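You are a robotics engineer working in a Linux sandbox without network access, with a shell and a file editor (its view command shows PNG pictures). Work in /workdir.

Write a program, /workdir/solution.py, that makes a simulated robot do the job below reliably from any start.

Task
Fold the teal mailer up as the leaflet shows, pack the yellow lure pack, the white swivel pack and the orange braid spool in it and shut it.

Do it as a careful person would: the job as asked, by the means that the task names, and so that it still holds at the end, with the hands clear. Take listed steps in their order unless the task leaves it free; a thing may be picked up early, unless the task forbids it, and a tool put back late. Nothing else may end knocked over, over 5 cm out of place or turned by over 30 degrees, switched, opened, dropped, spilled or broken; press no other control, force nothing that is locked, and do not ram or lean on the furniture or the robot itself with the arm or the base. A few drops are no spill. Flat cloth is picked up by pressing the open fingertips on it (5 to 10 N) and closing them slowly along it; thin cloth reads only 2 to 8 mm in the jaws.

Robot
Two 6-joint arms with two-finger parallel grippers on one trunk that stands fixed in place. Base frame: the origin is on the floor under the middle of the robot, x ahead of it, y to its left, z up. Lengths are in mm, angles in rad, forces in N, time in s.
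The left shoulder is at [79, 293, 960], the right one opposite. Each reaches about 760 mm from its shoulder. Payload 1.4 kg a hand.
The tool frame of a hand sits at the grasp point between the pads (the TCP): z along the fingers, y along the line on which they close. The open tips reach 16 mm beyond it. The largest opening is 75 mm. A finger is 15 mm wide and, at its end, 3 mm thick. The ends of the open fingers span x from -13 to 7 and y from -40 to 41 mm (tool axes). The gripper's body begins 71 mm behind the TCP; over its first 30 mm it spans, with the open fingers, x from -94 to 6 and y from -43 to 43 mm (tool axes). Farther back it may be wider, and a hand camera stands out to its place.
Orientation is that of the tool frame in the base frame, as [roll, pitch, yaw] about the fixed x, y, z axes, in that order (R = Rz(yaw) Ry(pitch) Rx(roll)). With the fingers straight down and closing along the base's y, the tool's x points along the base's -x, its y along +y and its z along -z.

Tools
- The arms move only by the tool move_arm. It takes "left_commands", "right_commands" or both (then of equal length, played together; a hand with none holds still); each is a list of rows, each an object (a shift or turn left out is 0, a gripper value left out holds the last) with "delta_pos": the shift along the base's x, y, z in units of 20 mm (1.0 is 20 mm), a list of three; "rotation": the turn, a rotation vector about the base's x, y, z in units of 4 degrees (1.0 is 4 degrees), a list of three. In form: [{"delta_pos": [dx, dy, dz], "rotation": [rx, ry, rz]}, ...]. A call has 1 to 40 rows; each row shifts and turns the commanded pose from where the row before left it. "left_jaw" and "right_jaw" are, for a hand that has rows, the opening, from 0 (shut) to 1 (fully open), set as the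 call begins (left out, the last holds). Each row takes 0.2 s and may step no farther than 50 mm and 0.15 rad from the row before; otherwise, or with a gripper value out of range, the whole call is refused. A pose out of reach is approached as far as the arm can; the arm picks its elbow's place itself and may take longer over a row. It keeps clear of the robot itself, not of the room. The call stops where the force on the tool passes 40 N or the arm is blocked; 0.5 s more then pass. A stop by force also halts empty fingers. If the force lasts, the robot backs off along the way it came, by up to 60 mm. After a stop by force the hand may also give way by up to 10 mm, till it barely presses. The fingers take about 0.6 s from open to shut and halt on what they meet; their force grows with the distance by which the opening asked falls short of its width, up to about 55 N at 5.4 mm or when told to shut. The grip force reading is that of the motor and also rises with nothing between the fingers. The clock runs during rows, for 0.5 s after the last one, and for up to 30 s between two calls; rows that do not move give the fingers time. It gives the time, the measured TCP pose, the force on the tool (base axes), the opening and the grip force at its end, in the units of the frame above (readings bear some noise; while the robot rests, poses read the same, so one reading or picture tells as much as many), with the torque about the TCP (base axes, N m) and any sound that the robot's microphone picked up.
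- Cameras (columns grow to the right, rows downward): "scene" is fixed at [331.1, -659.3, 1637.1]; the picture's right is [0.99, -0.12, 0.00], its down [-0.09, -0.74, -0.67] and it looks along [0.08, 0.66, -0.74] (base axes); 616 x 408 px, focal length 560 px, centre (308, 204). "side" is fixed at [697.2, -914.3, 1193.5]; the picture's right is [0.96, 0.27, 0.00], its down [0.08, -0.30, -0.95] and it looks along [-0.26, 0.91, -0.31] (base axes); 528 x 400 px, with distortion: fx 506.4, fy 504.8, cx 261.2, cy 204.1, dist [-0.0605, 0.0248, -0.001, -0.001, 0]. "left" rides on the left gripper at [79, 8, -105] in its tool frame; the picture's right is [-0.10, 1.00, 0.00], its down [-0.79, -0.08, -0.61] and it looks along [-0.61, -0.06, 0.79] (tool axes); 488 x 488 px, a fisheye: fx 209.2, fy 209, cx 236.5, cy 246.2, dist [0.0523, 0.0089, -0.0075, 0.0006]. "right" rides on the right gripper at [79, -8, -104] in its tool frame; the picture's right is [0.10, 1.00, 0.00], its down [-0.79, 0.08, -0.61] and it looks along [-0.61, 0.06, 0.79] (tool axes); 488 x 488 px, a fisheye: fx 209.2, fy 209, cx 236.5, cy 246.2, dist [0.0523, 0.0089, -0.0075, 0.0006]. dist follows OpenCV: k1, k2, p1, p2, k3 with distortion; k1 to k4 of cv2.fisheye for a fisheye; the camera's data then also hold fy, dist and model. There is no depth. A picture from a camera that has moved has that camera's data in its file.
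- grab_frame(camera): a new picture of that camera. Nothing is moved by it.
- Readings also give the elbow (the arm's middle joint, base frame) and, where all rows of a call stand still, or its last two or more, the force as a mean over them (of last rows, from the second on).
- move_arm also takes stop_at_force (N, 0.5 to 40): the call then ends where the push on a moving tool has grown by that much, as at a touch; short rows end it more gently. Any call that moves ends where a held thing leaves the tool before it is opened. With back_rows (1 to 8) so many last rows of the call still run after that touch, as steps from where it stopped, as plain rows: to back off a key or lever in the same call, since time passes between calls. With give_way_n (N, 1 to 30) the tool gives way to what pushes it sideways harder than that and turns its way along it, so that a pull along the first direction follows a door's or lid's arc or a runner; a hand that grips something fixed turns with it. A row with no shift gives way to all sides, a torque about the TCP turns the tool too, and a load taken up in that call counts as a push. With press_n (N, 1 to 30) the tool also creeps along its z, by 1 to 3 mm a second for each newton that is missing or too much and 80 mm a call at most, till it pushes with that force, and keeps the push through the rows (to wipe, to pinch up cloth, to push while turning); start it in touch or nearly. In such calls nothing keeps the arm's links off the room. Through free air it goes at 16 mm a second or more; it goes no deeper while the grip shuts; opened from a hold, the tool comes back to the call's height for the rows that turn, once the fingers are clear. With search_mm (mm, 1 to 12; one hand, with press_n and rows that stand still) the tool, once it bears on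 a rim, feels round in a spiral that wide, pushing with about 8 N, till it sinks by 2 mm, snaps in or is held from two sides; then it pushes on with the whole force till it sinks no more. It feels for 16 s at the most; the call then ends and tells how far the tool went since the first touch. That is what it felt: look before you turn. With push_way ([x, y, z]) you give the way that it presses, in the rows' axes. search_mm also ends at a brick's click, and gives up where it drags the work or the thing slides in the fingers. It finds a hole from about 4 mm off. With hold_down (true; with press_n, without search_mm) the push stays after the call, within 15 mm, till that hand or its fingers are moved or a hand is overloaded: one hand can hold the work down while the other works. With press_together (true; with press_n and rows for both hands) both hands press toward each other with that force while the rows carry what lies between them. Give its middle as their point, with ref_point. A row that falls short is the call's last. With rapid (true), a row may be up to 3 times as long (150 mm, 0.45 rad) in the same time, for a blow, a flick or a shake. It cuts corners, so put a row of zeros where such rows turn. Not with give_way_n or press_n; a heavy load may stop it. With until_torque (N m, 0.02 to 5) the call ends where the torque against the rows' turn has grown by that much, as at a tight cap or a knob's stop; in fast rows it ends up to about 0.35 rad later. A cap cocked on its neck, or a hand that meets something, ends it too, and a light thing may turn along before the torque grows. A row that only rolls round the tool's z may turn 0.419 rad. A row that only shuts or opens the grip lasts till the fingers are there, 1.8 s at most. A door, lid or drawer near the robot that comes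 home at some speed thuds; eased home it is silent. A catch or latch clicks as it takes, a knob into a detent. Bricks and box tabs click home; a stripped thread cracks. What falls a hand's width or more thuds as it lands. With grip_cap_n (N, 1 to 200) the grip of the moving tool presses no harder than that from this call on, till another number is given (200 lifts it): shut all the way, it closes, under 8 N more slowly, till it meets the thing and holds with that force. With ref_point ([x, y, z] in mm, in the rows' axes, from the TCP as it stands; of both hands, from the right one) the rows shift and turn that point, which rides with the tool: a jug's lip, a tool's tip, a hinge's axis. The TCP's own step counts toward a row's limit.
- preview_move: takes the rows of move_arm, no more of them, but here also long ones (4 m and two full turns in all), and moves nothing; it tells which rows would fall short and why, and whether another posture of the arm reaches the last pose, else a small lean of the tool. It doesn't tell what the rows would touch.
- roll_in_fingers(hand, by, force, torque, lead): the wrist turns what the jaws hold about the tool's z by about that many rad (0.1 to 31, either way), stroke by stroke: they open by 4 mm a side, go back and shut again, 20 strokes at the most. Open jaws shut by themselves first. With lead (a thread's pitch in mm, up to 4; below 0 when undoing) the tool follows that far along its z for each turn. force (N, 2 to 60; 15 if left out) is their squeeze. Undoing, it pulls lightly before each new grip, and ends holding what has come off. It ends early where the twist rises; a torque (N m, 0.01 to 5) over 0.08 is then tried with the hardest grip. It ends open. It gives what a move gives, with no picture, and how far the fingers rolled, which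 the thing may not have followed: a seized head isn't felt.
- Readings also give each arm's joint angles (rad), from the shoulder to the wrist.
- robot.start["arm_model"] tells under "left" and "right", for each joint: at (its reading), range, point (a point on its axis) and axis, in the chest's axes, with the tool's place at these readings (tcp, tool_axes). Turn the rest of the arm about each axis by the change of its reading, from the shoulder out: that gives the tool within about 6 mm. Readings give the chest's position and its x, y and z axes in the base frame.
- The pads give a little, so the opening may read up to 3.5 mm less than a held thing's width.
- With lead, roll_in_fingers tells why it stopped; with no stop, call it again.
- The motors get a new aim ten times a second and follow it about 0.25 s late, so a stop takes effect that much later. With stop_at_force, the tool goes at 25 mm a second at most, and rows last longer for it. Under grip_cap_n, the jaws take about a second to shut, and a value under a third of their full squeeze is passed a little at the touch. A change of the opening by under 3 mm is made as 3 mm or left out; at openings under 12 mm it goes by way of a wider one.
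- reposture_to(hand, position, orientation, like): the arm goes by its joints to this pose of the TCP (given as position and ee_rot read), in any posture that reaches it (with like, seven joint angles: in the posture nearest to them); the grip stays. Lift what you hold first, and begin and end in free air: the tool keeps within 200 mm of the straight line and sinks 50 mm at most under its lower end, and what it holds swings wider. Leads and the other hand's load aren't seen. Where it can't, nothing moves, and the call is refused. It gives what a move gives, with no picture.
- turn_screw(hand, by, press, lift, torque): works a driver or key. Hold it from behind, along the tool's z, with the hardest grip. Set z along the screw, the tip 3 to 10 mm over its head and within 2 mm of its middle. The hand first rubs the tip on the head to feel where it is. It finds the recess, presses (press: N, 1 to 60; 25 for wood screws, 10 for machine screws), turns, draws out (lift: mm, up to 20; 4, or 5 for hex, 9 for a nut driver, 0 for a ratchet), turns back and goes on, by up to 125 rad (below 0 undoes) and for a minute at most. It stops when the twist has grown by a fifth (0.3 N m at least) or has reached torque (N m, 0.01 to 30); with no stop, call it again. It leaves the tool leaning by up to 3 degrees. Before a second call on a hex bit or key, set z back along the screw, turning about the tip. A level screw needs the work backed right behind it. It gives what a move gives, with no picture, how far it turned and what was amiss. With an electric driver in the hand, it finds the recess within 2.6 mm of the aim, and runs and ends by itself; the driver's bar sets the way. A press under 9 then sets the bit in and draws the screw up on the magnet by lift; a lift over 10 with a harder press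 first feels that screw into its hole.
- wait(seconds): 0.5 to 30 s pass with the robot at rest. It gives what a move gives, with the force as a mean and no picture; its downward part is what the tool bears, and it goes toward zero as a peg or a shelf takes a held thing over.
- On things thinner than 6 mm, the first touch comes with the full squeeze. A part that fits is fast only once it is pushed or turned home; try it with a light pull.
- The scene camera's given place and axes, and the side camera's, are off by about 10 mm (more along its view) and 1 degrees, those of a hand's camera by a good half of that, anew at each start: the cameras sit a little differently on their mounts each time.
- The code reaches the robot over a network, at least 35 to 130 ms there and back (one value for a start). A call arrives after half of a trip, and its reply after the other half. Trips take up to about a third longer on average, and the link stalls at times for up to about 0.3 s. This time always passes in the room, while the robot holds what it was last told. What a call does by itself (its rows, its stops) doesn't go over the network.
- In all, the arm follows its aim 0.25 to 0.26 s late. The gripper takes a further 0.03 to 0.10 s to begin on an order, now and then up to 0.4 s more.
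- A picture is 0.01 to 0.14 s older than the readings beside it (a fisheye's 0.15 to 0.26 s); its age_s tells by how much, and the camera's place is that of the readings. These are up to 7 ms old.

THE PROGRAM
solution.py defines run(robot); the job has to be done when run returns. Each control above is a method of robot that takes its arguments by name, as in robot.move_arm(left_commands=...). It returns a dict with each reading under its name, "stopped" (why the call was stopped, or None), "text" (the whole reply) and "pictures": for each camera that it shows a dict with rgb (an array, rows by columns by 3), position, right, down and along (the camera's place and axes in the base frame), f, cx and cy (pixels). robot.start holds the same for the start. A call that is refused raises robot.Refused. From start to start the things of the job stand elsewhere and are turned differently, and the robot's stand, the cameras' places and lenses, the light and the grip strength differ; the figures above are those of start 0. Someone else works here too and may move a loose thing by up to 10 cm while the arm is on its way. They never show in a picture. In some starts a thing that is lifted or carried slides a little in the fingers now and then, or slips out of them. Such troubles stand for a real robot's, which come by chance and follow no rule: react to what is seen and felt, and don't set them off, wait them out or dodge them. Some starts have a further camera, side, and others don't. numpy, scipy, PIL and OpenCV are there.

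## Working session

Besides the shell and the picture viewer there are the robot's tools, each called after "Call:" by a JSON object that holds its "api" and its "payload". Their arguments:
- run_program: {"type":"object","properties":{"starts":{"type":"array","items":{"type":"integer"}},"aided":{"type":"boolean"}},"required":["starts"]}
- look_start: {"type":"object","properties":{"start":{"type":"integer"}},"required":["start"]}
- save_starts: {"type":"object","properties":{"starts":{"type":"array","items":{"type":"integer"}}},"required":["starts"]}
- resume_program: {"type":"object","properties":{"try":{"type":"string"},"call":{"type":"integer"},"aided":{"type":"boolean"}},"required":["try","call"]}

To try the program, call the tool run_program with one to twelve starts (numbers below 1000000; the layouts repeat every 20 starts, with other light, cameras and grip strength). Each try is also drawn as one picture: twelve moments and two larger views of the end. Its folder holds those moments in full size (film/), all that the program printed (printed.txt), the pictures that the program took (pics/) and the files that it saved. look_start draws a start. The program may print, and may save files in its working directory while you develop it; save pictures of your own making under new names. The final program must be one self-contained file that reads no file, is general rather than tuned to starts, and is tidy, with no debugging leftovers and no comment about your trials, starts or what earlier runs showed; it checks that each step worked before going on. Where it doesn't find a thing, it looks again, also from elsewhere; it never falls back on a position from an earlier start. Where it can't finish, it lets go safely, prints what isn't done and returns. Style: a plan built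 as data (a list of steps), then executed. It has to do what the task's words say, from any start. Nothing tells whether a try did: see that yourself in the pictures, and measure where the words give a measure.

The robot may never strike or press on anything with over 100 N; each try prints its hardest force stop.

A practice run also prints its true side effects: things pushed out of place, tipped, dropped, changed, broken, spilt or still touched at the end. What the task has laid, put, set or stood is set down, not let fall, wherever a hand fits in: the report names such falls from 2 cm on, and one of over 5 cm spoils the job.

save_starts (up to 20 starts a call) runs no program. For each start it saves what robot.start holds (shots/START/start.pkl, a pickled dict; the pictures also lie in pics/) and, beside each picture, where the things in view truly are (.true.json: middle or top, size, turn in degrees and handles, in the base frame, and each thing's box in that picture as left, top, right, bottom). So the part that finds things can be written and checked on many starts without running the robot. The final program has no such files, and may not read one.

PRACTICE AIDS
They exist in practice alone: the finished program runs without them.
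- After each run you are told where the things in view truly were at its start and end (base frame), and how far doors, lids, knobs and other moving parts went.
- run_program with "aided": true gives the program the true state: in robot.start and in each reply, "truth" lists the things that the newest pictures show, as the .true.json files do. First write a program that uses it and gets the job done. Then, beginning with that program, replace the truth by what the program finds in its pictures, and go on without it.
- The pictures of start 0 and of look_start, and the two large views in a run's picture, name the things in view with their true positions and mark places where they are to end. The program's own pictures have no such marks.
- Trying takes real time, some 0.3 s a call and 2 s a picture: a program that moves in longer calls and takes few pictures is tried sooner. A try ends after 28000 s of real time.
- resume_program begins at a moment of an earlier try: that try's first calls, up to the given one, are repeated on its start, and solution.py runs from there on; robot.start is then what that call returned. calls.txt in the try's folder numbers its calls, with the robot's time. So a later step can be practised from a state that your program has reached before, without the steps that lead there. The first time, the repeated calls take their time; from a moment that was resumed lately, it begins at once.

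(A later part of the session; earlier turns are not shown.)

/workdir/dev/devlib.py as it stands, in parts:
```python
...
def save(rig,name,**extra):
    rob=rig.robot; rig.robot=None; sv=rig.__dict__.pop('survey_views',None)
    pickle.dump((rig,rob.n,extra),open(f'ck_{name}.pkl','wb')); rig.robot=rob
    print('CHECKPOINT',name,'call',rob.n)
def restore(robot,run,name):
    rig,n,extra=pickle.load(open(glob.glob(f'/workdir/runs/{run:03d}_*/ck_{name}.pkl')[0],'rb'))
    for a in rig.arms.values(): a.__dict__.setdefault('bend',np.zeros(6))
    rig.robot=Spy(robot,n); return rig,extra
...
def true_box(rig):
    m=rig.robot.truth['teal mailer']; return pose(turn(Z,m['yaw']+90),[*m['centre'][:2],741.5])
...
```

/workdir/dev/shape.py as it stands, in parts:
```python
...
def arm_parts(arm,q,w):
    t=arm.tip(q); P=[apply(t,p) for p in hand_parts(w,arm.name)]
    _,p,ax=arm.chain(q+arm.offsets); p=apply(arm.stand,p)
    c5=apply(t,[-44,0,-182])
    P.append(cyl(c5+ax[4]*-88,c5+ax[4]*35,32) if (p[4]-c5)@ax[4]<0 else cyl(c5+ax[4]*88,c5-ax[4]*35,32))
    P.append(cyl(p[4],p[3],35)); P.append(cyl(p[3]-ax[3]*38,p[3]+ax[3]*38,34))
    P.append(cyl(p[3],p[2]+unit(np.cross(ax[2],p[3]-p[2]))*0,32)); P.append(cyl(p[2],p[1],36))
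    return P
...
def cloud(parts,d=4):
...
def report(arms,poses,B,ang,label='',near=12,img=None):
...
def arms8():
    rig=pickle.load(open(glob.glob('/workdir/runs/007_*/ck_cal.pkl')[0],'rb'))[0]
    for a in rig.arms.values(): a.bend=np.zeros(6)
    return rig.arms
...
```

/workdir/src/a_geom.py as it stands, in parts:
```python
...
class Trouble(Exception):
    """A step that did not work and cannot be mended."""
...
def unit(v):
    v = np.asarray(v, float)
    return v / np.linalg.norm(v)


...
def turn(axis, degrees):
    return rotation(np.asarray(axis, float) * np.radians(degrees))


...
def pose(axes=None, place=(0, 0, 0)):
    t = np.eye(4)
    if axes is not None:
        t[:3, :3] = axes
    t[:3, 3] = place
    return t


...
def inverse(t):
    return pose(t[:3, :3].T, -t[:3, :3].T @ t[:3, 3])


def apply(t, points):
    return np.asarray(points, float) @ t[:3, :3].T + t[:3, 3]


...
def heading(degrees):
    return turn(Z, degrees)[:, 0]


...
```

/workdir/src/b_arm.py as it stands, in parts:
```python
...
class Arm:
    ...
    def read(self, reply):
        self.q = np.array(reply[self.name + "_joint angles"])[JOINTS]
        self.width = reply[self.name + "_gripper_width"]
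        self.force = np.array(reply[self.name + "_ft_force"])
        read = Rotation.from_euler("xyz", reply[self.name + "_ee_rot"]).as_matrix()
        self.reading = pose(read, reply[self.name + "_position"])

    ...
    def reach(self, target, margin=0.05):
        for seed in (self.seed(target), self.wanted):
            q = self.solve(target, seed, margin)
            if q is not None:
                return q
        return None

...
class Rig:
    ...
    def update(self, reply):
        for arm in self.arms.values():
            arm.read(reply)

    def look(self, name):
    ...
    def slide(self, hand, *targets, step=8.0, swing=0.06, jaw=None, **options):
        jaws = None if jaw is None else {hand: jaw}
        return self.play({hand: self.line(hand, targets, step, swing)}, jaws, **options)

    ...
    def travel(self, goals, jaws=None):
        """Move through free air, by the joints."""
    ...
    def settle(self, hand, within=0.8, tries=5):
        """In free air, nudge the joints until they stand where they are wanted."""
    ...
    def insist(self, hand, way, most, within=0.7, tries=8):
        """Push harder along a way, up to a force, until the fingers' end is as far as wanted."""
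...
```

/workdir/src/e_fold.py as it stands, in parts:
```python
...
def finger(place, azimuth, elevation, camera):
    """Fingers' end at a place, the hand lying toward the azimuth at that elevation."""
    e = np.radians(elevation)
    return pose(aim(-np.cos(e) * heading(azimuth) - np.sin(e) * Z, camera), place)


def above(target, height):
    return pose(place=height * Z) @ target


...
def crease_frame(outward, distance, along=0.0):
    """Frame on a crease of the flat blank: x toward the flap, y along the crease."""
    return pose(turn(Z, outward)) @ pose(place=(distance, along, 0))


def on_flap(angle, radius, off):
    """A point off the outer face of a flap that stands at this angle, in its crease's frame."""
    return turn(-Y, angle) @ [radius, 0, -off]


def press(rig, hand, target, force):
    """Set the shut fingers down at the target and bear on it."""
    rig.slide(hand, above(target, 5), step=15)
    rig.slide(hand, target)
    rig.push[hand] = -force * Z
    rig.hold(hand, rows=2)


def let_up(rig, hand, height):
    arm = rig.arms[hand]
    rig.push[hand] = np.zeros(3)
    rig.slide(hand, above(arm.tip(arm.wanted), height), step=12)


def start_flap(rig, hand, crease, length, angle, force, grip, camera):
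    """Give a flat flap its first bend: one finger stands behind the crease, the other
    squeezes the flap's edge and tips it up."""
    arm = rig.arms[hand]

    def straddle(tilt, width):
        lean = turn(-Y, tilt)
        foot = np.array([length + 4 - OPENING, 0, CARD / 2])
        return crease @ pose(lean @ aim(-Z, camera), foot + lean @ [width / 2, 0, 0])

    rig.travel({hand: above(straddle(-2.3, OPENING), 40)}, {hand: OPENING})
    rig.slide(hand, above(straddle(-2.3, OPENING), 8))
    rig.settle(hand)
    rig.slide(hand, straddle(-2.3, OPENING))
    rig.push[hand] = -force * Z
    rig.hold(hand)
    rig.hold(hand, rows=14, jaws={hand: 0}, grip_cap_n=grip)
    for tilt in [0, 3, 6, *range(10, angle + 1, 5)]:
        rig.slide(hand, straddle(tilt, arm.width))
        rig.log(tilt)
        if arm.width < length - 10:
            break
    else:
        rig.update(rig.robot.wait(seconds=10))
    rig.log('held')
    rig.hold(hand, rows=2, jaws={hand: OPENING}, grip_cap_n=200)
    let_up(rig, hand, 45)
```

View /workdir/tmp/a.png

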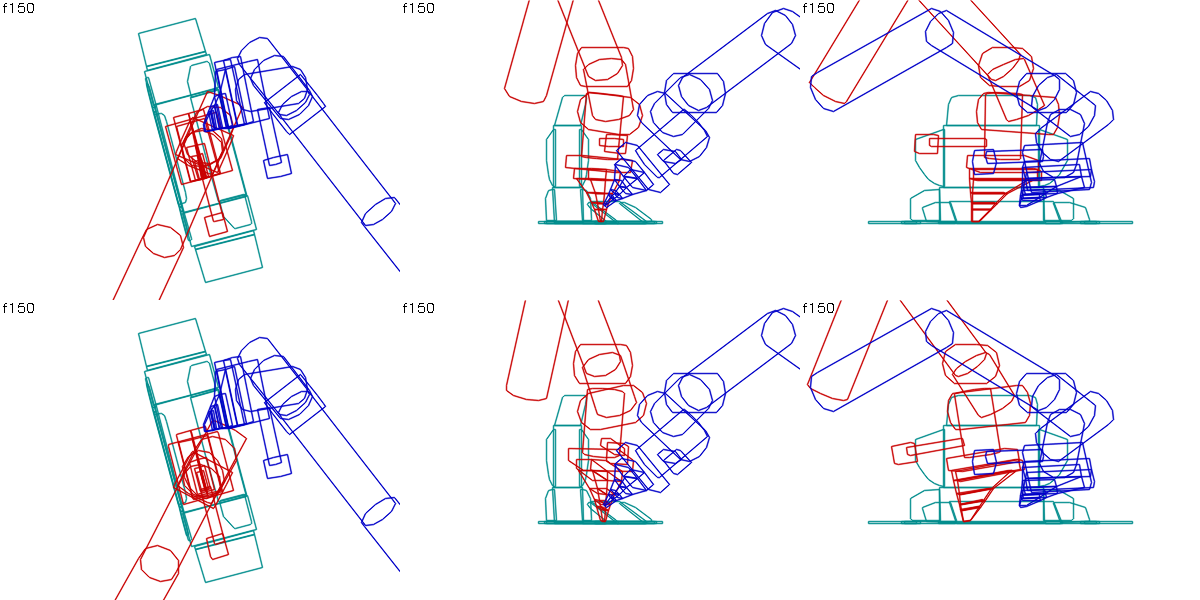

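```bash
cd /workdir; cat > solution.py <<'EOF'
import sys; sys.path.insert(0,'/workdir/dev')
from shape import *
def run(robot):
    rig,ex=restore(robot,7,'cal'); L=rig.arms['left']; R=rig.arms['right']
    def dist():
        c=[cloud(arm_parts(a,a.q,a.width)[:-1]) for a in (L,R)]; d,i=cKDTree(c[0]).query(c[1]); j=d.argmin()
        return round(d.min()), apply(inverse(L.tip()),c[0][i[j]]).round(), apply(inverse(R.tip()),c[1][j]).round()
    for le,re,dz,dx in ((40,40,0,0),(90,40,26,0),(90,40,26,90),(90,90,0,0)):
        rig.travel({'left':finger([350,30,830],90,le,-X),'right':finger([350+dx,-150,830+dz],-90,re,-X)},{'left':0,'right':0})
        for y in range(-110,40,6):
            ok=rig.slide('right',finger([350+dx,y,830+dz],-90,re,-X))
            d=dist()
            if not ok or d[0]<9: break
        print(le,re,dz,dx,y,ok,d)
        rig.slide('right',finger([350+dx,-150,830+dz],-90,re,-X),step=25)
EOF
```

```text
(no output)
```

Call:
{"api": "resume_program", "payload": {"try": "007_start8", "call": 71, "aided": true}}

```text
start 8: the program ran to its end; ended at 241 s after 76 calls; force stops 0; side effects: none; picture: runs/027_start8/film.png
truly, at the start (base frame, mm): teal mailer middle [347.0, 160.0, 741.0], turned -90.0 degrees; yellow lure pack middle [494.0, -191.0, 762.0], turned -89.0 degrees; teal mailer inside top [351.0, 160.0, 743.0], turned -90.0 degrees; white swivel pack middle [354.0, -203.0, 761.0], turned -89.0 degrees; orange braid spool middle [426.0, -172.0, 761.0], turned -89.0 degrees; teal mailer right inner wall middle [348.0, -27.0, 741.0], turned to 0.0 degrees (shut 90.0, open 0.0); teal mailer front wall middle [264.0, 160.0, 741.0], turned to 0.0 degrees (shut 90.0, open 0.0); teal mailer right wall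 top middle [348.0, 5.0, 741.0], turned to 0.0 degrees (shut 90.0, open 0.0); order board middle [426.0, -192.0, 746.0], turned -89.0 degrees; teal mailer right front ear middle [266.0, 46.0, 741.0], turned to -0.0 degrees (shut 90.0, open 0.0); teal mailer right outer wall middle [348.0, 37.0, 741.0], turned to -0.0 degrees (shut 90.0, open 0.0); teal mailer back wall middle [430.0, 160.0, 741.0], turned to -0.0 degrees (shut 90.0, open 0.0); teal mailer left front ear middle [265.0, 273.0, 741.0], turned to -0.0 degrees (shut 90.0, open 0.0); teal mailer left outer wall middle [347.0, 282.0, 741.0], turned to -0.0 degrees (shut 90.0, open 0.0); teal mailer right back ear middle [429.0, 47.0, 741.0], turned to 0.0 degrees (shut 90.0, open 0.0); teal mailer left wall top middle [346.0, 315.0, 741.0], turned to 0.0 degrees (shut 90.0, open 0.0)
truly, at the end (base frame, mm): teal mailer middle [347.0, 160.0, 741.0], turned -90.0 degrees; yellow lure pack middle [494.0, -191.0, 762.0], turned -89.0 degrees; teal mailer inside top [351.0, 160.0, 743.0], turned -90.0 degrees; white swivel pack middle [354.0, -203.0, 761.0], turned -89.0 degrees; orange braid spool middle [426.0, -172.0, 761.0], turned -89.0 degrees; teal mailer right outer wall middle [348.0, 37.0, 741.0], turned to -0.0 degrees (shut 90.0, open 0.0); teal mailer right wall top middle [348.0, 5.0, 741.0], turned to 0.0 degrees (shut 90.0, open 0.0); teal mailer right inner wall middle [348.0, -27.0, 741.0], turned to 0.0 degrees (shut 90.0, open 0.0); teal mailer right back ear middle [429.0, 47.0, 741.0], turned to 0.0 degrees (shut 90.0, open 0.0); teal mailer right front ear middle [266.0, 46.0, 741.0], turned to -0.0 degrees (shut 90.0, open 0.0); order board middle [426.0, -192.0, 746.0], turned -89.0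 degrees; teal mailer back wall middle [430.0, 160.0, 741.0], turned to -0.0 degrees (shut 90.0, open 0.0); teal mailer front wall middle [264.0, 160.0, 741.0], turned to 0.0 degrees (shut 90.0, open 0.0); teal mailer right lid wing middle [513.0, 57.0, 741.0], turned to 0.0 degrees (shut 90.0, open 0.0); teal mailer lid middle [512.0, 161.0, 741.0], turned to -0.0 degrees (shut 90.0, open 0.0); teal mailer left outer wall middle [347.0, 282.0, 741.0], turned to -0.0 degrees (shut 90.0, open 0.0)
truly, parts that move: teal mailer right inner wall turns from 90 (shut) to 0 (open) degrees: 0 at the start, 0 to 0 on the way, 0 at the end; teal mailer front wall turns from 90 (shut) to 0 (open) degrees: 0 at the start, 0 to 0 on the way, 0 at the end; teal mailer right wall top turns from 90 (shut) to 0 (open) degrees: 0 at the start, 0 to 0 on the way, 0 at the end; teal mailer right front ear turns from 90 (shut) to 0 (open) degrees: -0 at the start, -0 to -0 on the way, -0 at the end; teal mailer right outer wall turns from 90 (shut) to 0 (open) degrees: -0 at the start, -0 to -0 on the way, -0 at the end; teal mailer back wall turns from 90 (shut) to 0 (open) degrees: -0 at the start, -0 to -0 on the way, -0 at the end; teal mailer left front ear turns from 90 (shut) to 0 (open) degrees: -0 at the start, -0 to -0 on the way, -0 at the end; teal mailer left outer wall turns from 90 (shut) to 0 (open) degrees: -0 at the start, -0 to -0 on the way, -0 at the end
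40 40 0 0 22 True (7, array([ 4., -3.,  1.]), array([6., 3., 1.]))
90 40 26 0 16 True (5, array([ -1., -10., -30.]), array([-3.,  3.,  1.]))
90 40 26 90 16 True (5, array([-90., -44., -85.]), array([ -1.,  22., -61.]))
The arm was stopped: ['right hand out of reach, approached as far as the arm can: row 6 (row 6: the arm would meet the other arm; short by 4.0 mm and 0.0 rad)']
90 90 0 0 -110 False (3, array([ -91.,  -81., -183.]), array([ -93.,   61., -180.]))
```

```bash
cd /workdir; cat >> src/e_fold.py <<'EOF'


def sweep(rig, hand, crease, path, moment, camera, azimuth=0):
    """Push a flap round its crease along (angle, radius, hand's elevation) marks;
    returns the way of the last push."""
    for angle, radius, elevation in path:
        way = crease[:3, :3] @ turn(-Y, angle) @ Z
        rig.push[hand] = way * moment * (0.5 + angle / 180) / radius
        rig.slide(hand, crease @ finger(on_flap(angle, radius, 3.5), azimuth, elevation, camera), step=6)
        rig.log(angle, radius, hands=[hand])
    return way
EOF
sed -i 's/^        rig.log(tilt)$//' src/e_fold.py
cat > solution.py <<'EOF'
import sys; sys.path.insert(0,'/workdir/dev')
from devlib import *
def run(robot):
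    rig,ex=restore(robot,24,'turned'); rig.look('left'); B=true_box(rig); L=rig.arms['left']
    T=lambda *a: B@finger(*a)
    rig.slide('left',above(L.tip(),50),step=20)
    start_flap(rig,'left',B@crease_frame(180,54,-25),58,25,24,10,-Y)
    rig.log('set'); rig.look('left'); B=true_box(rig)
    start_flap(rig,'left',B@crease_frame(0,216),51.5,20,22,9,Y)
    rig.log('set'); rig.look('left'); B=true_box(rig)
    rig.travel({'left':T([290,0,60],0,35,Y)},{'left':0})
    h=T([-25,0,3.5],170,38,Y)
    rig.travel({'right':above(h,60)},{'right':0}); press(rig,'right',h,18); rig.log('hold',hands=['right'])
    rig.slide('left',T([280,0,2],0,35,Y)); rig.settle('left'); rig.look('left'); rig.log('pre')
    save(rig,'scoop')
    rig.slide('left',T([245,0,2],0,35,Y),step=5); rig.log('under')
    C=B@crease_frame(0,54)
    n=sweep(rig,'left',C,((3,170,35),(5,148,35),(20,144,33),(42,140,28),(50,105,28),(60,72,28),(90,70,35),(120,70,45),(135,70,50),(143,70,55)),200,Y)
    print(rig.insist('left',n,9),rig.push['left']); rig.log('ins')
    rig.update(rig.robot.wait(seconds=20)); rig.log('20s')
    rig.verbose=False
    sweep(rig,'left',C,((120,70,45),(90,70,35),(60,80,30)),0,Y)
    let_up(rig,'right',70)
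    rig.verbose=True
    rig.look('left'); rig.look('right'); rig.log('end')
    save(rig,'back')
    B=true_box(rig); C=B@crease_frame(180,54,45)
    rig.slide('right',C@finger([75,0,60],-5,38,-Y),step=20)
    rig.slide('left',T([130,30,160],0,45,Y),step=25)
    h=T([14,55,1.5],90,88,Y)
    rig.travel({'left':T([110,55,250],0,80,Y)}); rig.travel({'left':above(h,245)}); press(rig,'left',h,18); rig.log('hold')
    rig.slide('right',C@finger([72,0,2],-5,38,-Y)); rig.settle('right'); rig.look('right');  rig.log('pre',hands=['right'])
    rig.slide('right',C@finger([45,0,2],-5,38,-Y),step=4); rig.log('under',hands=['right'])
    n=sweep(rig,'right',C,((15,44,36),(35,44,33),(60,44,33),(90,44,35),(120,44,38),(135,44,40),(142,44,42)),200,-Y,-5)
    print(rig.insist('right',n,12),rig.push['right']); rig.log('ins',hands=['right'])
    rig.look('left'); rig.look('right'); rig.look('scene')
    rig.update(rig.robot.wait(seconds=15)); rig.log('20s')
    rig.verbose=False
    sweep(rig,'right',C,((120,44,38),(90,44,35),(60,60,35)),0,-Y,-5)
    rig.verbose=True
    let_up(rig,'left',100); rig.look('left'); rig.log('end')
    save(rig,'walls')
EOF
```

```text
(no output)
```

Call:
{"api": "resume_program", "payload": {"try": "024_start8", "call": 103, "aided": true}}

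```text
start 8: the program ran to its end; ended at 387 s after 102 calls; force stops 0; side effects: none; picture: runs/028_start8/film.png
truly, at the start (base frame, mm): teal mailer middle [347.0, 160.0, 741.0], turned -90.0 degrees; yellow lure pack middle [494.0, -191.0, 762.0], turned -89.0 degrees; teal mailer inside top [351.0, 160.0, 743.0], turned -90.0 degrees; white swivel pack middle [354.0, -203.0, 761.0], turned -89.0 degrees; orange braid spool middle [426.0, -172.0, 761.0], turned -89.0 degrees; teal mailer right inner wall middle [348.0, -27.0, 741.0], turned to 0.0 degrees (shut 90.0, open 0.0); teal mailer front wall middle [264.0, 160.0, 741.0], turned to 0.0 degrees (shut 90.0, open 0.0); teal mailer right wall top middle [348.0, 5.0, 741.0], turned to 0.0 degrees (shut 90.0, open 0.0); order board middle [426.0, -192.0, 746.0], turned -89.0 degrees; teal mailer right front ear middle [266.0, 46.0, 741.0], turned to -0.0 degrees (shut 90.0, open 0.0); teal mailer right outer wall middle [348.0, 37.0, 741.0], turned to -0.0 degrees (shut 90.0, open 0.0); teal mailer back wall middle [430.0, 160.0, 741.0], turned to -0.0 degrees (shut 90.0, open 0.0); teal mailer left front ear middle [265.0, 273.0, 741.0], turned to -0.0 degrees (shut 90.0, open 0.0); teal mailer left outer wall middle [347.0, 282.0, 741.0], turned to -0.0 degrees (shut 90.0, open 0.0); teal mailer right back ear middle [429.0, 47.0, 741.0], turned to 0.0 degrees (shut 90.0, open 0.0); teal mailer left wall top middle [346.0, 315.0, 741.0], turned to 0.0 degrees (shut 90.0, open 0.0)
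truly, at the end (base frame, mm): teal mailer middle [363.0, 183.0, 741.0], turned 25.0 degrees; yellow lure pack middle [494.0, -191.0, 762.0], turned -89.0 degrees; teal mailer inside top [361.0, 186.0, 743.0], turned 25.0 degrees; white swivel pack middle [354.0, -203.0, 761.0], turned -89.0 degrees; orange braid spool middle [426.0, -172.0, 761.0], turned -89.0 degrees; teal mailer front wall middle [395.0, 112.0, 758.0], turned to 34.7 degrees (shut 90.0, open 0.0); teal mailer left lid wing middle [239.0, 206.0, 851.0], turned to 0.6 degrees (shut 90.0, open 0.0); teal mailer lid middle [333.0, 249.0, 850.0], turned to 1.2 degrees (shut 90.0, open 0.0); teal mailer right front ear middle [498.0, 160.0, 757.0], turned to 0.1 degrees (shut 90.0, open 0.0); teal mailer tuck flap middle [330.0, 254.0, 927.0], turned to 13.9 degrees (shut 90.0, open 0.0); teal mailer back wall middle [338.0, 237.0, 770.0], turned to 79.7 degrees (shut 90.0, open 0.0); teal mailer left back ear middle [235.0, 189.0, 769.0], turned to -1.0 degrees (shut 90.0, open 0.0); teal mailer left outer wall middle [251.0, 132.0, 742.0], turned to 0.1 degrees (shut 90.0, open 0.0); teal mailer left front ear middle [291.0, 66.0, 757.0], turned to 0.0 degrees (shut 90.0, open 0.0); teal mailer left wall top middle [222.0, 118.0, 742.0], turned to -0.0 degrees (shut 90.0, open 0.0); teal mailer right outer wall middle [474.0, 234.0, 742.0], turned to 0.0 degrees (shut 90.0, open 0.0)
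truly, parts that move: teal mailer right inner wall turns from 90 (shut) to 0 (open) degrees: 0 at the start, 0 to 0 on the way, -0 at the end; teal mailer front wall turns from 90 (shut) to 0 (open) degrees: 0 at the start, 0 to 62.5 on the way, 34.7 at the end; teal mailer right wall top turns from 90 (shut) to 0 (open) degrees: 0 at the start, 0 to 0 on the way, -0 at the end; teal mailer right front ear turns from 90 (shut) to 0 (open) degrees: -0 at the start, -0 to 0.1 on the way, 0.1 at the end; teal mailer right outer wall turns from 90 (shut) to 0 (open) degrees: -0 at the start, -0 to 0.1 on the way, 0 at the end; teal mailer back wall turns from 90 (shut) to 0 (open) degrees: -0 at the start, -0.1 to 139.4 on the way, 79.7 at the end; teal mailer left front ear turns from 90 (shut) to 0 (open) degrees: -0 at the start, -0 to -0 on the way, 0 at the end; teal mailer left outer wall turns from 90 (shut) to 0 (open) degrees: -0 at the start, -0 to 0.1 on the way, 0.1 at the end
-1.] box [365.0, 165.0, 741.0] 105 t0 B=89 F=14 lid=4 tuck=14
120 70 l[20.5  3.1 60.1] m[-2.1  3.2 -2.1] w0 f[ 3. -1. -1.] box [365.0, 165.0, 741.0] 105 t0 B=119 F=14 lid=3 tuck=14
135 70 l[ 6.6  2.7 50.4] m[-0.9  3.1 -2. ] w0 f[2. 2. 2.] box [365.0, 165.0, 741.0] 105 t0 B=133 F=14 lid=3 tuck=14
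143 70 l[ 1.3  2.8 45. ] m[ 0.6  3.4 -0.4] w0 f[4. 2. 4.] box [365.0, 165.0, 741.0] 105 t0 B=139 F=14 LBE=-7 lid=4 RBE=-7 tuck=14
0.07508856362898737 [ 0.6 -2.1 -3. ]
ins l[ 1.3  2.8 45. ] m[ 0.6  3.4 -0.4] w0 f[4. 2. 4.] box [365.0, 165.0, 741.0] 105 t0 B=139 F=14 LBE=-7 lid=4 RBE=-7 tuck=14
20s l[ 0.9  2.4 44.8] m[ 0.2  3.  -0.5] w0 f[3. 1. 4.] box [365.0, 165.0, 741.0] 105 t0 B=139 F=14 LBE=-10 lid=4 RBE=-10 tuck=14
end l[96.3  0.2 67.4] m[-0.2  0.  -0.2] w0 f[-0.  1.  1.] box [365.0, 165.0, 741.0] 105 t0 B=82 F=14 LBE=-1 lid=1 RBE=-1 tuck=14
CHECKPOINT back call 174
hold l[13.7 56.5  0.9] m[-0.6  2.  -0.9] w0 f[ 1. -0. 20.] box [365.0, 165.0, 741.0] 105 t0 B=82 F=14 LBE=-1 lid=1
pre r[-125.7  -42.     1. ] m[-0.7  2.2 -0.5] w0 f[ 0.  1. -1.] box [365.0, 165.0, 741.0] 105 t0 B=82 F=14 LBE=-1 lid=1
under r[-103.   -41.9   -0.1] m[-2.9  3.7 -2.7] w0 f[-2.  5.  2.] box [365.0, 165.0, 741.0] 105 t0 B=82 F=14 LBE=-1 lid=1
15 44 r[-98.1 -40.1   7.3] m[-1.7  4.   0. ] w0 f[-1. -2. -2.] box [365.0, 165.0, 741.0] 105 t0 B=82 F=22 LBE=-1 lid=1
35 44 r[-93.6 -40.4  16.2] m[-2.5  3.7 -5.4] w0 f[-1. -4. -4.] box [365.0, 165.0, 741.0] 105 t0 B=82 F=30 LBE=-1 lid=1
60 44 r[-86.2 -43.   28.5] m[-5.   2.1 -7.4] w0 f[-5. -0. -4.] box [365.0, 166.0, 741.0] 105 t0 B=82 F=44 LBE=-1 lid=1
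90 44 r[-80.9 -39.5  28. ] m[ -9.   -2.7 -15.6] w0 f[-5. -0. -3.] box [365.0, 175.0, 741.0] 110 t0 B=81 F=49 LBE=-1 lid=1
120 44 r[-70.1 -37.1  19.2] m[-14.6  -1.2 -21.3] w0 f[-7.  4.  1.] box [364.0, 179.0, 741.0] 113 t0 B=80 F=55 LBE=-1 lid=1
135 44 r[-64.5 -34.8  11.2] m[-15.3   0.5 -23. ] w0 f[-6.  3.  2.] box [364.0, 182.0, 741.0] 114 t0 B=80 F=59 LBE=-1 lid=1
142 44 r[-61.5 -35.3   9.1] m[-15.8   1.5 -21.5] w0 f[-6.  5.  4.] box [363.0, 182.0, 741.0] 114 t0 B=80 F=61 LBE=-1 lid=1
-7.163956459606529 [-0.9  3.5 -4.6]
ins r[-61.5 -35.3   9.1] m[-15.8   1.5 -21.5] w0 f[-6.  5.  4.] box [363.0, 182.0, 741.0] 114 t0 B=80 F=61 LBE=-1 lid=1
20s l[12.1 57.3  1. ] m[ 5.8  0.3 -0.8] w0 f[ 2. -2. 22.] box [363.0, 183.0, 741.0] 115 t0 B=80 F=62 LBE=-1 lid=1
end l[  7.6  54.7 100.5] m[ 1.8 -3.5 -0.7] w0 f[-1.  1. -1.] box [363.0, 183.0, 741.0] 115 t0 B=80 F=35 LBE=-1 lid=1 tuck=14
CHECKPOINT walls call 205
```

```bash
cd /workdir; python3 - <<'EOF'
s=open('src/e_fold.py').read()
s=s[:s.index('def sweep(')]+'''def arc(*marks, step=12):
    """(angle, radius, elevation) marks, with more filled in between them."""
    path = [marks[0]]
    for a, b in zip(marks, marks[1:]):
        path += list(np.linspace(a, b, int(abs(b[0] - a[0]) / step) + 2)[1:])
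    return path


def sweep(rig, hand, crease, path, camera, azimuth=0, force=0.0, most=0.0):
    """Push a flap round its crease along (angle, radius, hand's elevation) marks, with
    just the force that it takes; returns that force."""
    for angle, radius, elevation in path:
        way = crease[:3, :3] @ turn(-Y, angle) @ Z
        rig.push[hand] = way * force
        if not rig.slide(hand, crease @ finger(on_flap(angle, radius, 3.5), azimuth, elevation, camera), step=6):
            raise Trouble("a hand was stopped in a fold")
        short = rig.insist(hand, way, most, within=2.0, tries=3)
        force = max(rig.push[hand] @ way + 0.2 * min(short, 0), 0)
        rig.log(round(angle), round(radius), round(force, 1), hands=[hand])
    return force
'''
open('src/e_fold.py','w').write(s)
EOF
cat > solution.py <<'EOF'
import sys; sys.path.insert(0,'/workdir/dev')
from devlib import *
def run(robot):
    rig,ex=restore(robot,28,'back'); rig.look('left'); B=true_box(rig); L=rig.arms['left']
    T=lambda *a: B@finger(*a)
    C=B@crease_frame(180,54,-25)
    rig.slide('right',C@finger([75,0,60],-5,38,-Y),step=20)
    rig.slide('left',T([130,30,160],0,45,Y),step=25)
    h=T([20,25,1.5],90,90,Y)
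    rig.travel({'left':T([110,55,250],0,80,Y)}); rig.travel({'left':above(h,245)}); press(rig,'left',h,22); rig.log('hold')
    rig.slide('right',C@finger([72,0,2],-5,38,-Y)); rig.settle('right'); rig.look('right');  rig.log('pre',hands=['right'])
    rig.slide('right',C@finger([48,0,2],-5,38,-Y),step=4); rig.log('under',hands=['right'])
    f=sweep(rig,'right',C,arc((15,48,36),(45,48,33),(90,48,35),(142,44,42)),-Y,-5,2,10)
    print(rig.insist('right',unit(rig.push['right']),12),rig.push['right']); rig.log('ins',hands=['right'])
    rig.look('left'); rig.look('right'); rig.look('scene')
    rig.update(rig.robot.wait(seconds=15)); rig.log('20s')
    rig.verbose=False
    sweep(rig,'right',C,((120,44,38),(90,44,35),(60,60,35)),-Y,-5)
    rig.verbose=True
    let_up(rig,'left',100); rig.look('left'); rig.log('end')
    save(rig,'walls')
EOF
```

```text
(no output)
```

Call:
{"api": "resume_program", "payload": {"try": "028_start8", "call": 174, "aided": true}}

```text
start 8: the program ran to its end; ended at 398 s after 46 calls; force stops 0; side effects: none; picture: runs/029_start8/film.png
truly, at the start (base frame, mm): teal mailer middle [347.0, 160.0, 741.0], turned -90.0 degrees; yellow lure pack middle [494.0, -191.0, 762.0], turned -89.0 degrees; teal mailer inside top [351.0, 160.0, 743.0], turned -90.0 degrees; white swivel pack middle [354.0, -203.0, 761.0], turned -89.0 degrees; orange braid spool middle [426.0, -172.0, 761.0], turned -89.0 degrees; teal mailer right inner wall middle [348.0, -27.0, 741.0], turned to 0.0 degrees (shut 90.0, open 0.0); teal mailer front wall middle [264.0, 160.0, 741.0], turned to 0.0 degrees (shut 90.0, open 0.0); teal mailer right wall top middle [348.0, 5.0, 741.0], turned to 0.0 degrees (shut 90.0, open 0.0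); order board middle [426.0, -192.0, 746.0], turned -89.0 degrees; teal mailer right front ear middle [266.0, 46.0, 741.0], turned to -0.0 degrees (shut 90.0, open 0.0); teal mailer right outer wall middle [348.0, 37.0, 741.0], turned to -0.0 degrees (shut 90.0, open 0.0); teal mailer back wall middle [430.0, 160.0, 741.0], turned to -0.0 degrees (shut 90.0, open 0.0); teal mailer left front ear middle [265.0, 273.0, 741.0], turned to -0.0 degrees (shut 90.0, open 0.0); teal mailer left outer wall middle [347.0, 282.0, 741.0], turned to -0.0 degrees (shut 90.0, open 0.0); teal mailer right back ear middle [429.0, 47.0, 741.0], turned to 0.0 degrees (shut 90.0, open 0.0); teal mailer left wall top middle [346.0, 315.0, 741.0], turned to 0.0 degrees (shut 90.0, open 0.0)
truly, at the end (base frame, mm): teal mailer middle [365.0, 165.0, 741.0], turned 15.0 degrees; yellow lure pack middle [494.0, -191.0, 762.0], turned -89.0 degrees; teal mailer inside top [364.0, 169.0, 743.0], turned 15.0 degrees; white swivel pack middle [354.0, -203.0, 761.0], turned -89.0 degrees; orange braid spool middle [426.0, -172.0, 761.0], turned -89.0 degrees; teal mailer lid middle [348.0, 233.0, 851.0], turned to 1.3 degrees (shut 90.0, open 0.0); teal mailer front wall middle [379.0, 110.0, 770.0], turned to 83.6 degrees (shut 90.0, open 0.0); teal mailer tuck flap middle [347.0, 237.0, 928.0], turned to 13.9 degrees (shut 90.0, open 0.0); teal mailer left lid wing middle [248.0, 207.0, 851.0], turned to 0.6 degrees (shut 90.0, open 0.0); teal mailer back wall middle [350.0, 222.0, 770.0], turned to 81.2 degrees (shut 90.0, open 0.0); teal mailer left front ear middle [270.0, 81.0, 769.0], turned to -0.8 degrees (shut 90.0, open 0.0); teal mailer left back ear middle [240.0, 193.0, 769.0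], turned to -1.0 degrees (shut 90.0, open 0.0); teal mailer right lid wing middle [447.0, 259.0, 851.0], turned to 0.1 degrees (shut 90.0, open 0.0); teal mailer right front ear middle [489.0, 138.0, 769.0], turned to -0.8 degrees (shut 90.0, open 0.0); teal mailer left outer wall middle [246.0, 134.0, 742.0], turned to 0.1 degrees (shut 90.0, open 0.0); teal mailer right back ear middle [460.0, 250.0, 769.0], turned to -1.0 degrees (shut 90.0, open 0.0)
truly, parts that move: teal mailer right inner wall turns from 90 (shut) to 0 (open) degrees: 0 at the start, 0 to 0 on the way, 0 at the end; teal mailer front wall turns from 90 (shut) to 0 (open) degrees: 0 at the start, 0 to 140.4 on the way, 83.6 at the end; teal mailer right wall top turns from 90 (shut) to 0 (open) degrees: 0 at the start, 0 to 0 on the way, 0 at the end; teal mailer right front ear turns from 90 (shut) to 0 (open) degrees: -0 at the start, -11.7 to 0.1 on the way, -0.8 at the end; teal mailer right outer wall turns from 90 (shut) to 0 (open) degrees: -0 at the start, -0 to -0 on the way, 0 at the end; teal mailer back wall turns from 90 (shut) to 0 (open) degrees: -0 at the start, -0.1 to 139.4 on the way, 81.2 at the end; teal mailer left front ear turns from 90 (shut) to 0 (open) degrees: -0 at the start, -11.7 to -0 on the way, -0.8 at the end; teal mailer left outer wall turns from 90 (shut) to 0 (open) degrees: -0 at the start, -0 to 0.1 on the way, 0.1 at the end
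.0] 105 t0 B=81 F=14 LBE=-1 lid=1 RBE=-1
pre r[-125.6   24.1    2.4] m[ 1.4 -0.5  1. ] w0 f[-0. -1. -1.] box [365.0, 165.0, 741.0] 105 t0 B=81 F=14 LBE=-1 lid=1 RBE=-1
under r[-104.8   25.6    2.9] m[-1.9  1.2  0.4] w0 f[-3.  2.  2.] box [365.0, 165.0, 741.0] 105 t0 B=81 F=15 LBE=-1 lid=1 RBE=-1
15 48 1.8 r[-101.1   26.1    9.6] m[-0.7  0.2  1.3] w0 f[-2. -2. -3.] box [365.0, 165.0, 741.0] 105 t0 B=81 F=21 LBE=-1 lid=1 RBE=-1
25 48 2.6 r[-99.5  26.1  15. ] m[-0.7  0.7 -1.4] w0 f[ 0. -3. -3.] box [365.0, 165.0, 741.0] 105 t0 B=81 F=26 LBE=-1 lid=1 RBE=-1
35 48 4.1 r[-96.1  26.   22.5] m[ 0.5  1.7 -1.4] w0 f[-2. -3. -5.] box [365.0, 165.0, 741.0] 105 t0 B=81 F=35 LBE=-1 lid=1 RBE=-1
45 48 4.1 r[-91.3  26.2  28.5] m[ 0.4  1.9 -2.3] w0 f[-2. -3. -4.] box [365.0, 165.0, 741.0] 105 t0 B=81 F=42 LBE=-1 lid=1 RBE=-1
56 48 5.2 r[-84.5  26.4  35.3] m[ 0.1  1.7 -2.3] w0 f[-4.  1. -4.] box [365.0, 165.0, 741.0] 105 t0 B=81 F=52 LBE=-1 lid=1 RBE=-1
68 48 4.8 r[-74.6  25.9  42. ] m[ 2.   1.3 -0.7] w0 f[-4.  1. -5.] box [365.0, 165.0, 741.0] 105 t0 B=81 F=67 LBE=-1 lid=1 RBE=-1
79 48 4.4 r[-65.4  26.6  44.1] m[ 2.4  2.1 -1.9] w0 f[-4.  0. -3.] box [365.0, 165.0, 741.0] 105 t0 B=81 F=80 LBE=-1 lid=1 RBE=-1
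90 48 4.4 r[-58.4  26.7  45.2] m[ 0.1  2.3 -2.9] w0 f[-4.  0. -1.] box [365.0, 165.0, 741.0] 105 t0 B=81 F=88 LBE=-1 lid=1 RBE=-1
100 47 4.1 r[-48.7  27.7  46.1] m[ 1.1  3.6 -1.6] w0 f[-5.  3.  2.] box [365.0, 165.0, 741.0] 105 t0 B=81 F=100 LBE=-1 lid=1 RBE=-1
111 46 3.9 r[-40.9  25.7  44.1] m[ 0.8  1.6 -1.1] w0 f[-4.  2.  0.] box [365.0, 165.0, 741.0] 105 t0 B=81 F=110 LBE=-1 lid=1 RBE=-1
121 46 3.7 r[-33.8  26.7  40.5] m[ 0.5  2.6 -1. ] w0 f[-4.  2.  3.] box [365.0, 165.0, 741.0] 105 t0 B=81 F=120 LBE=-1 lid=1 RBE=-1
132 45 3.7 r[-27.6  26.2  36.2] m[ 0.1  2.1 -0.2] w0 f[-5.  3.  2.] box [365.0, 165.0, 741.0] 105 t0 B=81 F=129 LBE=-1 lid=1 RBE=-1
142 44 6.2 r[-22.8  26.3  31.8] m[-0.4  2.3  1.3] w0 f[-6.  2.  7.] box [365.0, 165.0, 741.0] 105 t0 B=81 F=137 LBE=-1 LFE=-4 lid=1 RBE=-1 RFE=-4
-0.5412355619018474 [-1.2  4.4 -5.8]
ins r[-21.7  26.2  30.3] m[ 0.7  2.1 -0.2] w0 f[-6.  2.  7.] box [365.0, 165.0, 741.0] 105 t0 B=81 F=139 LBE=-1 LFE=-7 lid=1 RBE=-1 RFE=-7
20s l[19.8 26.1  0.6] m[-0.6  1.6 -1.3] w0 f[ 1. -1. 25.] box [365.0, 165.0, 741.0] 105 t0 B=81 F=140 LBE=-1 LFE=-12 lid=1 RBE=-1 RFE=-12
end l[ 19.   24.8 101.4] m[-0.8 -0.7  0.2] w0 f[ 1.  0. -1.] box [365.0, 165.0, 741.0] 105 t0 B=81 F=84 LBE=-1 LFE=-1 lid=1 RBE=-1 RFE=-1 tuck=14
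CHECKPOINT walls call 220
```

```bash
cd /workdir; head -16 runs/028_start8/printed.txt
```

```text
held l[-69.7  26.4  13.6] m[ 4.   0.7 -2.4] w70 f[-5.  0. 22.] box [366.0, 164.0, 741.0] 105 t0 F=32
set l[-74.5  23.6  59.5] m[ 0.3 -1.5 -1.5] w75 f[ 0.  0. -1.] box [365.0, 165.0, 741.0] 105 t0 F=14
held l[227.7   0.5  11.7] m[-0.2  0.3 -1.5] w67 f[ 4.  1. 23.] box [365.0, 166.0, 742.0] 105 t0 tuck=29
set l[229.7  -2.3  58.4] m[ 0.7 -2.8  0.6] w75 f[ 0.  0. -1.] box [365.0, 165.0, 742.0] 105 t0 tuck=12
hold r[-24.9   1.6   0.1] m[ 2.3  2.5 -3.7] w0 f[-3.  2. 20.] box [365.0, 166.0, 741.0] 105 t0 F=14 tuck=12
pre l[278.6  -0.4   2.8] m[ 0.1 -0.8  1.3] w0 f[-0.  0. -0.] box [365.0, 166.0, 741.0] 105 t0 F=14 tuck=12
CHECKPOINT scoop call 156
under l[250.2   1.2  -0.6] m[ 5.4  0.4 -2.2] w0 f[ 5. -1. -2.] box [365.0, 166.0, 741.0] 105 t0 F=14 lid=2 tuck=16
3 170 l[227.3   2.6   5.6] m[3.6 1.9 0.5] w0 f[ 3. -1. -1.] box [365.0, 166.0, 741.0] 105 t0 B=6 F=14 lid=6 tuck=17
5 148 l[213.7  -1.8   9.8] m[11.2 -2.2  0.8] w0 f[ 4. -1. -2.] box [365.0, 165.0, 741.0] 105 t0 B=8 F=14 lid=9 tuck=22
20 144 l[191.    1.3  43.5] m[-0.3  1.1 -2. ] w0 f[ 2. -1. -2.] box [365.0, 165.0, 741.0] 105 t0 B=17 F=14 lid=12 tuck=19
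42 140 l[162.9   1.5  85.8] m[ 1.7  1.4 -4.8] w0 f[ 2. -2. -2.] box [365.0, 165.0, 741.0] 105 t0 B=32 F=14 lid=12 tuck=15
50 105 l[126.3   3.9  76.5] m[ 1.3  3.8 -1.3] w0 f[ 4. -1. -2.] box [365.0, 165.0, 741.0] 105 t0 B=44 F=14 lid=8 tuck=14
60 72 l[95.   3.2 60.2] m[ 1.1  3.6 -0.4] w0 f[3. 0. 0.] box [365.0, 165.0, 741.0] 105 t0 B=57 F=14 lid=4 tuck=14
90 70 l[55.4  0.8 72.1] m[-2.6  1.   2.2] w0 f[ 3. -1. -1.] box [365.0, 165.0, 741.0] 105 t0 B=89 F=14 lid=4 tuck=14
120 70 l[20.5  3.1 60.1] m[-2.1  3.2 -2.1] w0 f[ 3. -1. -1.] box [365.0, 165.0, 741.0] 105 t0 B=119 F=14 lid=3 tuck=14
```

```bash
cd /workdir; cat > tmp/pa.py <<'EOF'
import sys; sys.path.insert(0,'/workdir/dev')
from shape import *
A=arms8(); img=[]
B=pose(turn(Z,0),[float(sys.argv[1]),190,741.5])
T=lambda *a: B@finger(*a)
a={'back':84,'lid':1,'tuck':14,'front':86}
for w,h,s in (('right','left',-1),('left','right',1)):
  hold=(T([-56,-s*55,33],-s*90,62,-s*Y),3)
  for e,u in (('front',-1),('back',1)):
    for al in (0,70,138):
      al_=np.radians(al); p=[u*(56-38*np.sin(al_)+5*np.cos(al_)),s*(89.8+38*np.cos(al_)+5*np.sin(al_)),24]
      az=s*(112-u*21*max(0,1-al/90))
      report(A,{h:hold,w:(T(p,az,40,heading(az+s*90)),0)},B,dict(a,**{f'{w} {e} ear':al}),f'{w} {e} {al}',near=6)
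  b=dict(a,**{f'{x} {e} ear':82 for x in HANDS for e in('front','back')})
  C=B@crease_frame(s*90,93.2)
  def H(p,lam,tau,wd):
    R=turn(Y,lam)@turn(-s*X,tau)@aim(-Z,s*Y); return C@pose(R,np.array([p[0],s*6,p[1]])+turn(Y,lam)@[wd/2,0,0]),wd
  report(A,{w:H((105-57,2),0,0,75)},B,b,'sq',near=6)
  for p,lam,tau,wd,o,r in (((130,1),55,0,0,0,7),((50,90),55,10,0,50,12),((-23,98),55,25,60,88,16),((-47,62),28,30,57,88,46),((-28,21),0,30,32,90,75),((-8,15),0,30,10,90,90)):
    report(A,{h:hold,w:H(p,lam,tau,wd)},B,dict(b,**{f'{w} outer':o,f'{w} rim':r,f'{w} inner':r}),f'side {o} {r}',near=6,img=img if r in(46,90) and s<0 else None)
cv2.imwrite('tmp/a.png',np.vstack(img))
EOF
python3 tmp/pa.py 400
```

```text
right front 0: l[j5 0.53 el 2.3] tab 52 front=1 | r[j5 0.37 el 2.4] tab 30 PLAT 30 BOARD 18 right front ear=5 | hands 151
right front 70: l[j5 0.53 el 2.3] tab 52 front=1 | r[j5 0.65 el 2.1] tab 30 | hands 138
right front 138: l[j5 0.53 el 2.3] tab 52 front=1 | r[j5 0.66 el 2.0] tab 30 right front ear=4 | hands 99
right back 0: l[j5 0.53 el 2.3] tab 52 front=1 | r[j4 0.78 el 1.4] tab 30 right back ear=3 | hands 184
right back 70: l[j5 0.53 el 2.3] tab 52 front=1 | r[j5 0.86 el 1.8] tab 30 | hands 145
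right back 138: l[j5 0.53 el 2.3] tab 52 front=1 | r[j5 0.72 el 1.7] tab 30 right back ear=3 right wing=0 | hands 105
sq: r[j3 0.54 el 1.1] tab 29 right wing=0 |
side 0 7: l[j5 0.53 el 2.3] tab 52 front=1 | r[j4 0.63 el 1.9] tab 6 BOARD 0 | hands 259
side 50 12: l[j5 0.53 el 2.3] tab 52 front=1 | r[j4 0.86 el 2.0] tab 96 right inner=3 | hands 147
side 88 16: l[j5 0.53 el 2.3] tab 52 front=1 | r[j5 0.84 el 2.1] tab 58 | hands 79
side 88 46: l[j5 0.53 el 2.3] tab 52 front=1 | r[j5 0.98 el 1.8] tab 55 | hands 50
side 90 75: l[j5 0.53 el 2.3] tab 52 front=1 | r[j3 0.91 el 1.2] tab 45 right front ear=2 right outer=3 right rim=4 | hands 36
side 90 90: l[j5 0.53 el 2.3] tab 52 front=1 | r[j3 0.96 el 1.3] tab 35 right front ear=0 right back ear=3 right outer=1 right rim=1 right inner=0 | hands 40
left front 0: r[j3 1.04 el 1.4] tab 51 front=1 | l[j2 0.61 el 2.4] tab 30 PLAT 30 left front ear=5 | hands 151
left front 70: r[j3 1.04 el 1.4] tab 51 front=1 | l[j4 0.68 el 2.1] tab 30 | hands 138
left front 138: r[j3 1.04 el 1.4] tab 51 front=1 | l[j4 0.68 el 2.2] tab 30 left front ear=3 | hands 99
left back 0: r[j3 1.04 el 1.4] tab 51 front=1 | l[j3 0.25 el 1.0] tab 30 left back ear=2 | hands 184
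left back 70: r[j3 1.04 el 1.4] tab 51 front=1 | l[j4 0.68 el 1.7] tab 30 | hands 145
left back 138: r[j3 1.04 el 1.4] tab 51 front=1 | l[j4 0.68 el 1.9] tab 30 left back ear=3 left wing=0 | hands 105
sq: l[j3 0.90 el 1.8] tab 29 left wing=0 |
side 0 7: r[j3 1.04 el 1.4] tab 51 front=1 | left UNREACHABLE tab 6 | hands 259
side 50 12: r[j3 1.04 el 1.4] tab 51 front=1 | l[j3 0.38 el 1.6] tab 96 left inner=3 | hands 147
side 88 16: r[j3 1.04 el 1.4] tab 51 front=1 | l[j4 0.54 el 2.2] tab 58 | hands 79
side 88 46: r[j3 1.04 el 1.4] tab 51 front=1 | l[j2 0.62 el 2.4] tab 55 | hands 50
side 90 75: r[j3 1.04 el 1.4] tab 51 front=1 | l[j2 0.60 el 2.5] tab 45 left front ear=1 left outer=3 left rim=4 | hands 36
side 90 90: r[j3 1.04 el 1.4] tab 51 front=1 | l[j2 0.59 el 2.5] tab 35 left front ear=0 left back ear=3 left outer=1 left rim=1 left inner=0 | hands 46
```

View /workdir/tmp/a.png

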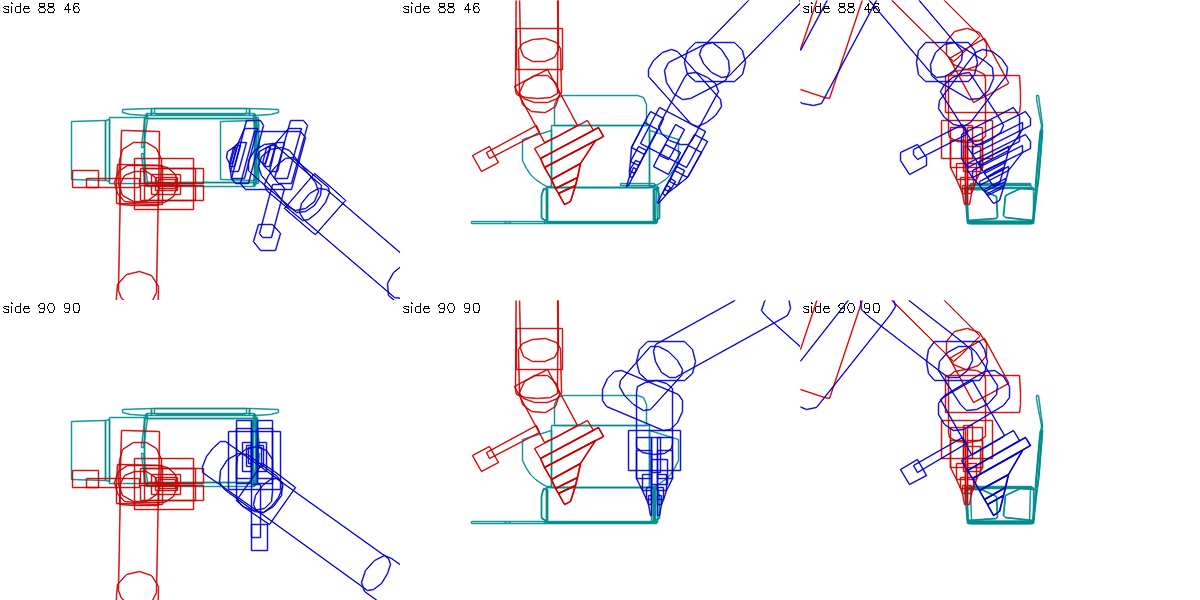

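```bash
cd /workdir; cat > tmp/pb.py <<'EOF'
import sys; sys.path.insert(0,'/workdir/dev')
from shape import *
A=arms8()
def poses(B,s):
    T=lambda *a: B@finger(*a)
    w,h=('left','right') if s>0 else ('right','left')
    out=[(h,T([-56,-s*55,33],-s*90,62,-s*Y),3,'hold')]
    for e,u in (('front',-1),('back',1)):
      for al in (-12,138):
        al_=np.radians(al); p=[u*(56-38*np.sin(al_)+5*np.cos(al_)),s*(89.8+38*np.cos(al_)+5*np.sin(al_)),22]
        az=s*113; out.append((w,T(p,az,33,heading(az+s*90)),0,f'{e}{al}'))
    C=B@crease_frame(s*90,93.2)
    def H(p,lam,tau,wd,az=0):
      R=turn(Z,s*az)@turn(Y,lam)@turn(-s*X,tau)@aim(-Z,s*Y); return C@pose(R,np.array([p[0],s*4,p[1]])+turn(Y,lam)@[wd/2,0,0]),wd
    for p,lam,tau,wd,az in (((48,2),0,30,75,0),((48,2),-25,30,65,0),((135,1),52,0,0,15),((50,90),55,15,0,0),((-23,98),55,25,60,0),((-47,62),28,30,57,0),((-8,15),0,30,10,0)):
        out.append((w,*H(p,lam,tau,wd,az),f'{p[0]}_{lam}'))
    return out
def ev(B,s):
    worst=(9,''); plat=(999,''); ymin=999; el=0
    for h,t,wd,n in poses(B,s):
        q=A[h].reach(t)
        if q is None: return f'unreach {n}'
        lim=np.minimum(q-A[h].limits[:,0],A[h].limits[:,1]-q); lim[2]=min(lim[2],q[2]-.5); worst=min(worst,(round(lim.min(),2),f'{n} j{lim.argmin()}'))
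        c=np.vstack(arm_parts(A[h],q,wd)[:-2]); plat=min(plat,(round(np.linalg.norm(np.maximum(np.maximum(c-[150,400,890],[-150,-400,800]-c),0),axis=1).min()),n))
    return f'{worst} plat{plat}'
for s,cands in ((-1,[(x,y,a) for x in (400,430) for y in (200,230) for a in (-15,0)]),(1,[(x,y,a) for x in (400,430) for y in (60,110,160) for a in (0,15)])):
    for x,y,a in cands: print(s,x,y,a,ev(pose(turn(Z,a),[x,y,741.5]),s))
EOF
python3 tmp/pb.py
```

```text
-1 400 200 -15 (np.float64(0.16), 'hold j5') plat(0, 'front-12')
-1 400 200 0 (np.float64(0.49), 'hold j5') plat(35, 'front-12')
-1 400 230 -15 unreach 48_-25
-1 400 230 0 (np.float64(0.23), '48_-25 j2') plat(35, 'front-12')
-1 430 200 -15 (np.float64(0.09), '48_-25 j3') plat(19, 'front-12')
-1 430 200 0 (np.float64(0.39), '48_-25 j2') plat(65, 'front-12')
-1 430 230 -15 unreach 48_-25
-1 430 230 0 unreach 48_-25
1 400 60 0 (np.float64(0.53), 'front-12 j2') plat(35, 'front-12')
1 400 60 15 (np.float64(0.14), 'front-12 j2') plat(0, 'front-12')
1 400 110 0 (np.float64(0.56), 'front-12 j4') plat(35, 'front-12')
1 400 110 15 (np.float64(0.23), 'front-12 j2') plat(0, 'front-12')
1 400 160 0 (np.float64(0.48), '135_52 j3') plat(35, 'front-12')
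1 400 160 15 (np.float64(0.4), 'front-12 j2') plat(0, 'front-12')
1 430 60 0 (np.float64(0.58), '50_55 j4') plat(65, 'front-12')
1 430 60 15 (np.float64(0.26), 'front-12 j2') plat(19, 'front-12')
1 430 110 0 (np.float64(0.56), 'front-12 j4') plat(65, 'front-12')
1 430 110 15 (np.float64(0.34), 'front-12 j2') plat(19, 'front-12')
1 430 160 0 (np.float64(0.43), '135_52 j3') plat(65, 'front-12')
1 430 160 15 (np.float64(0.48), 'front-12 j2') plat(19, 'front-12')
```

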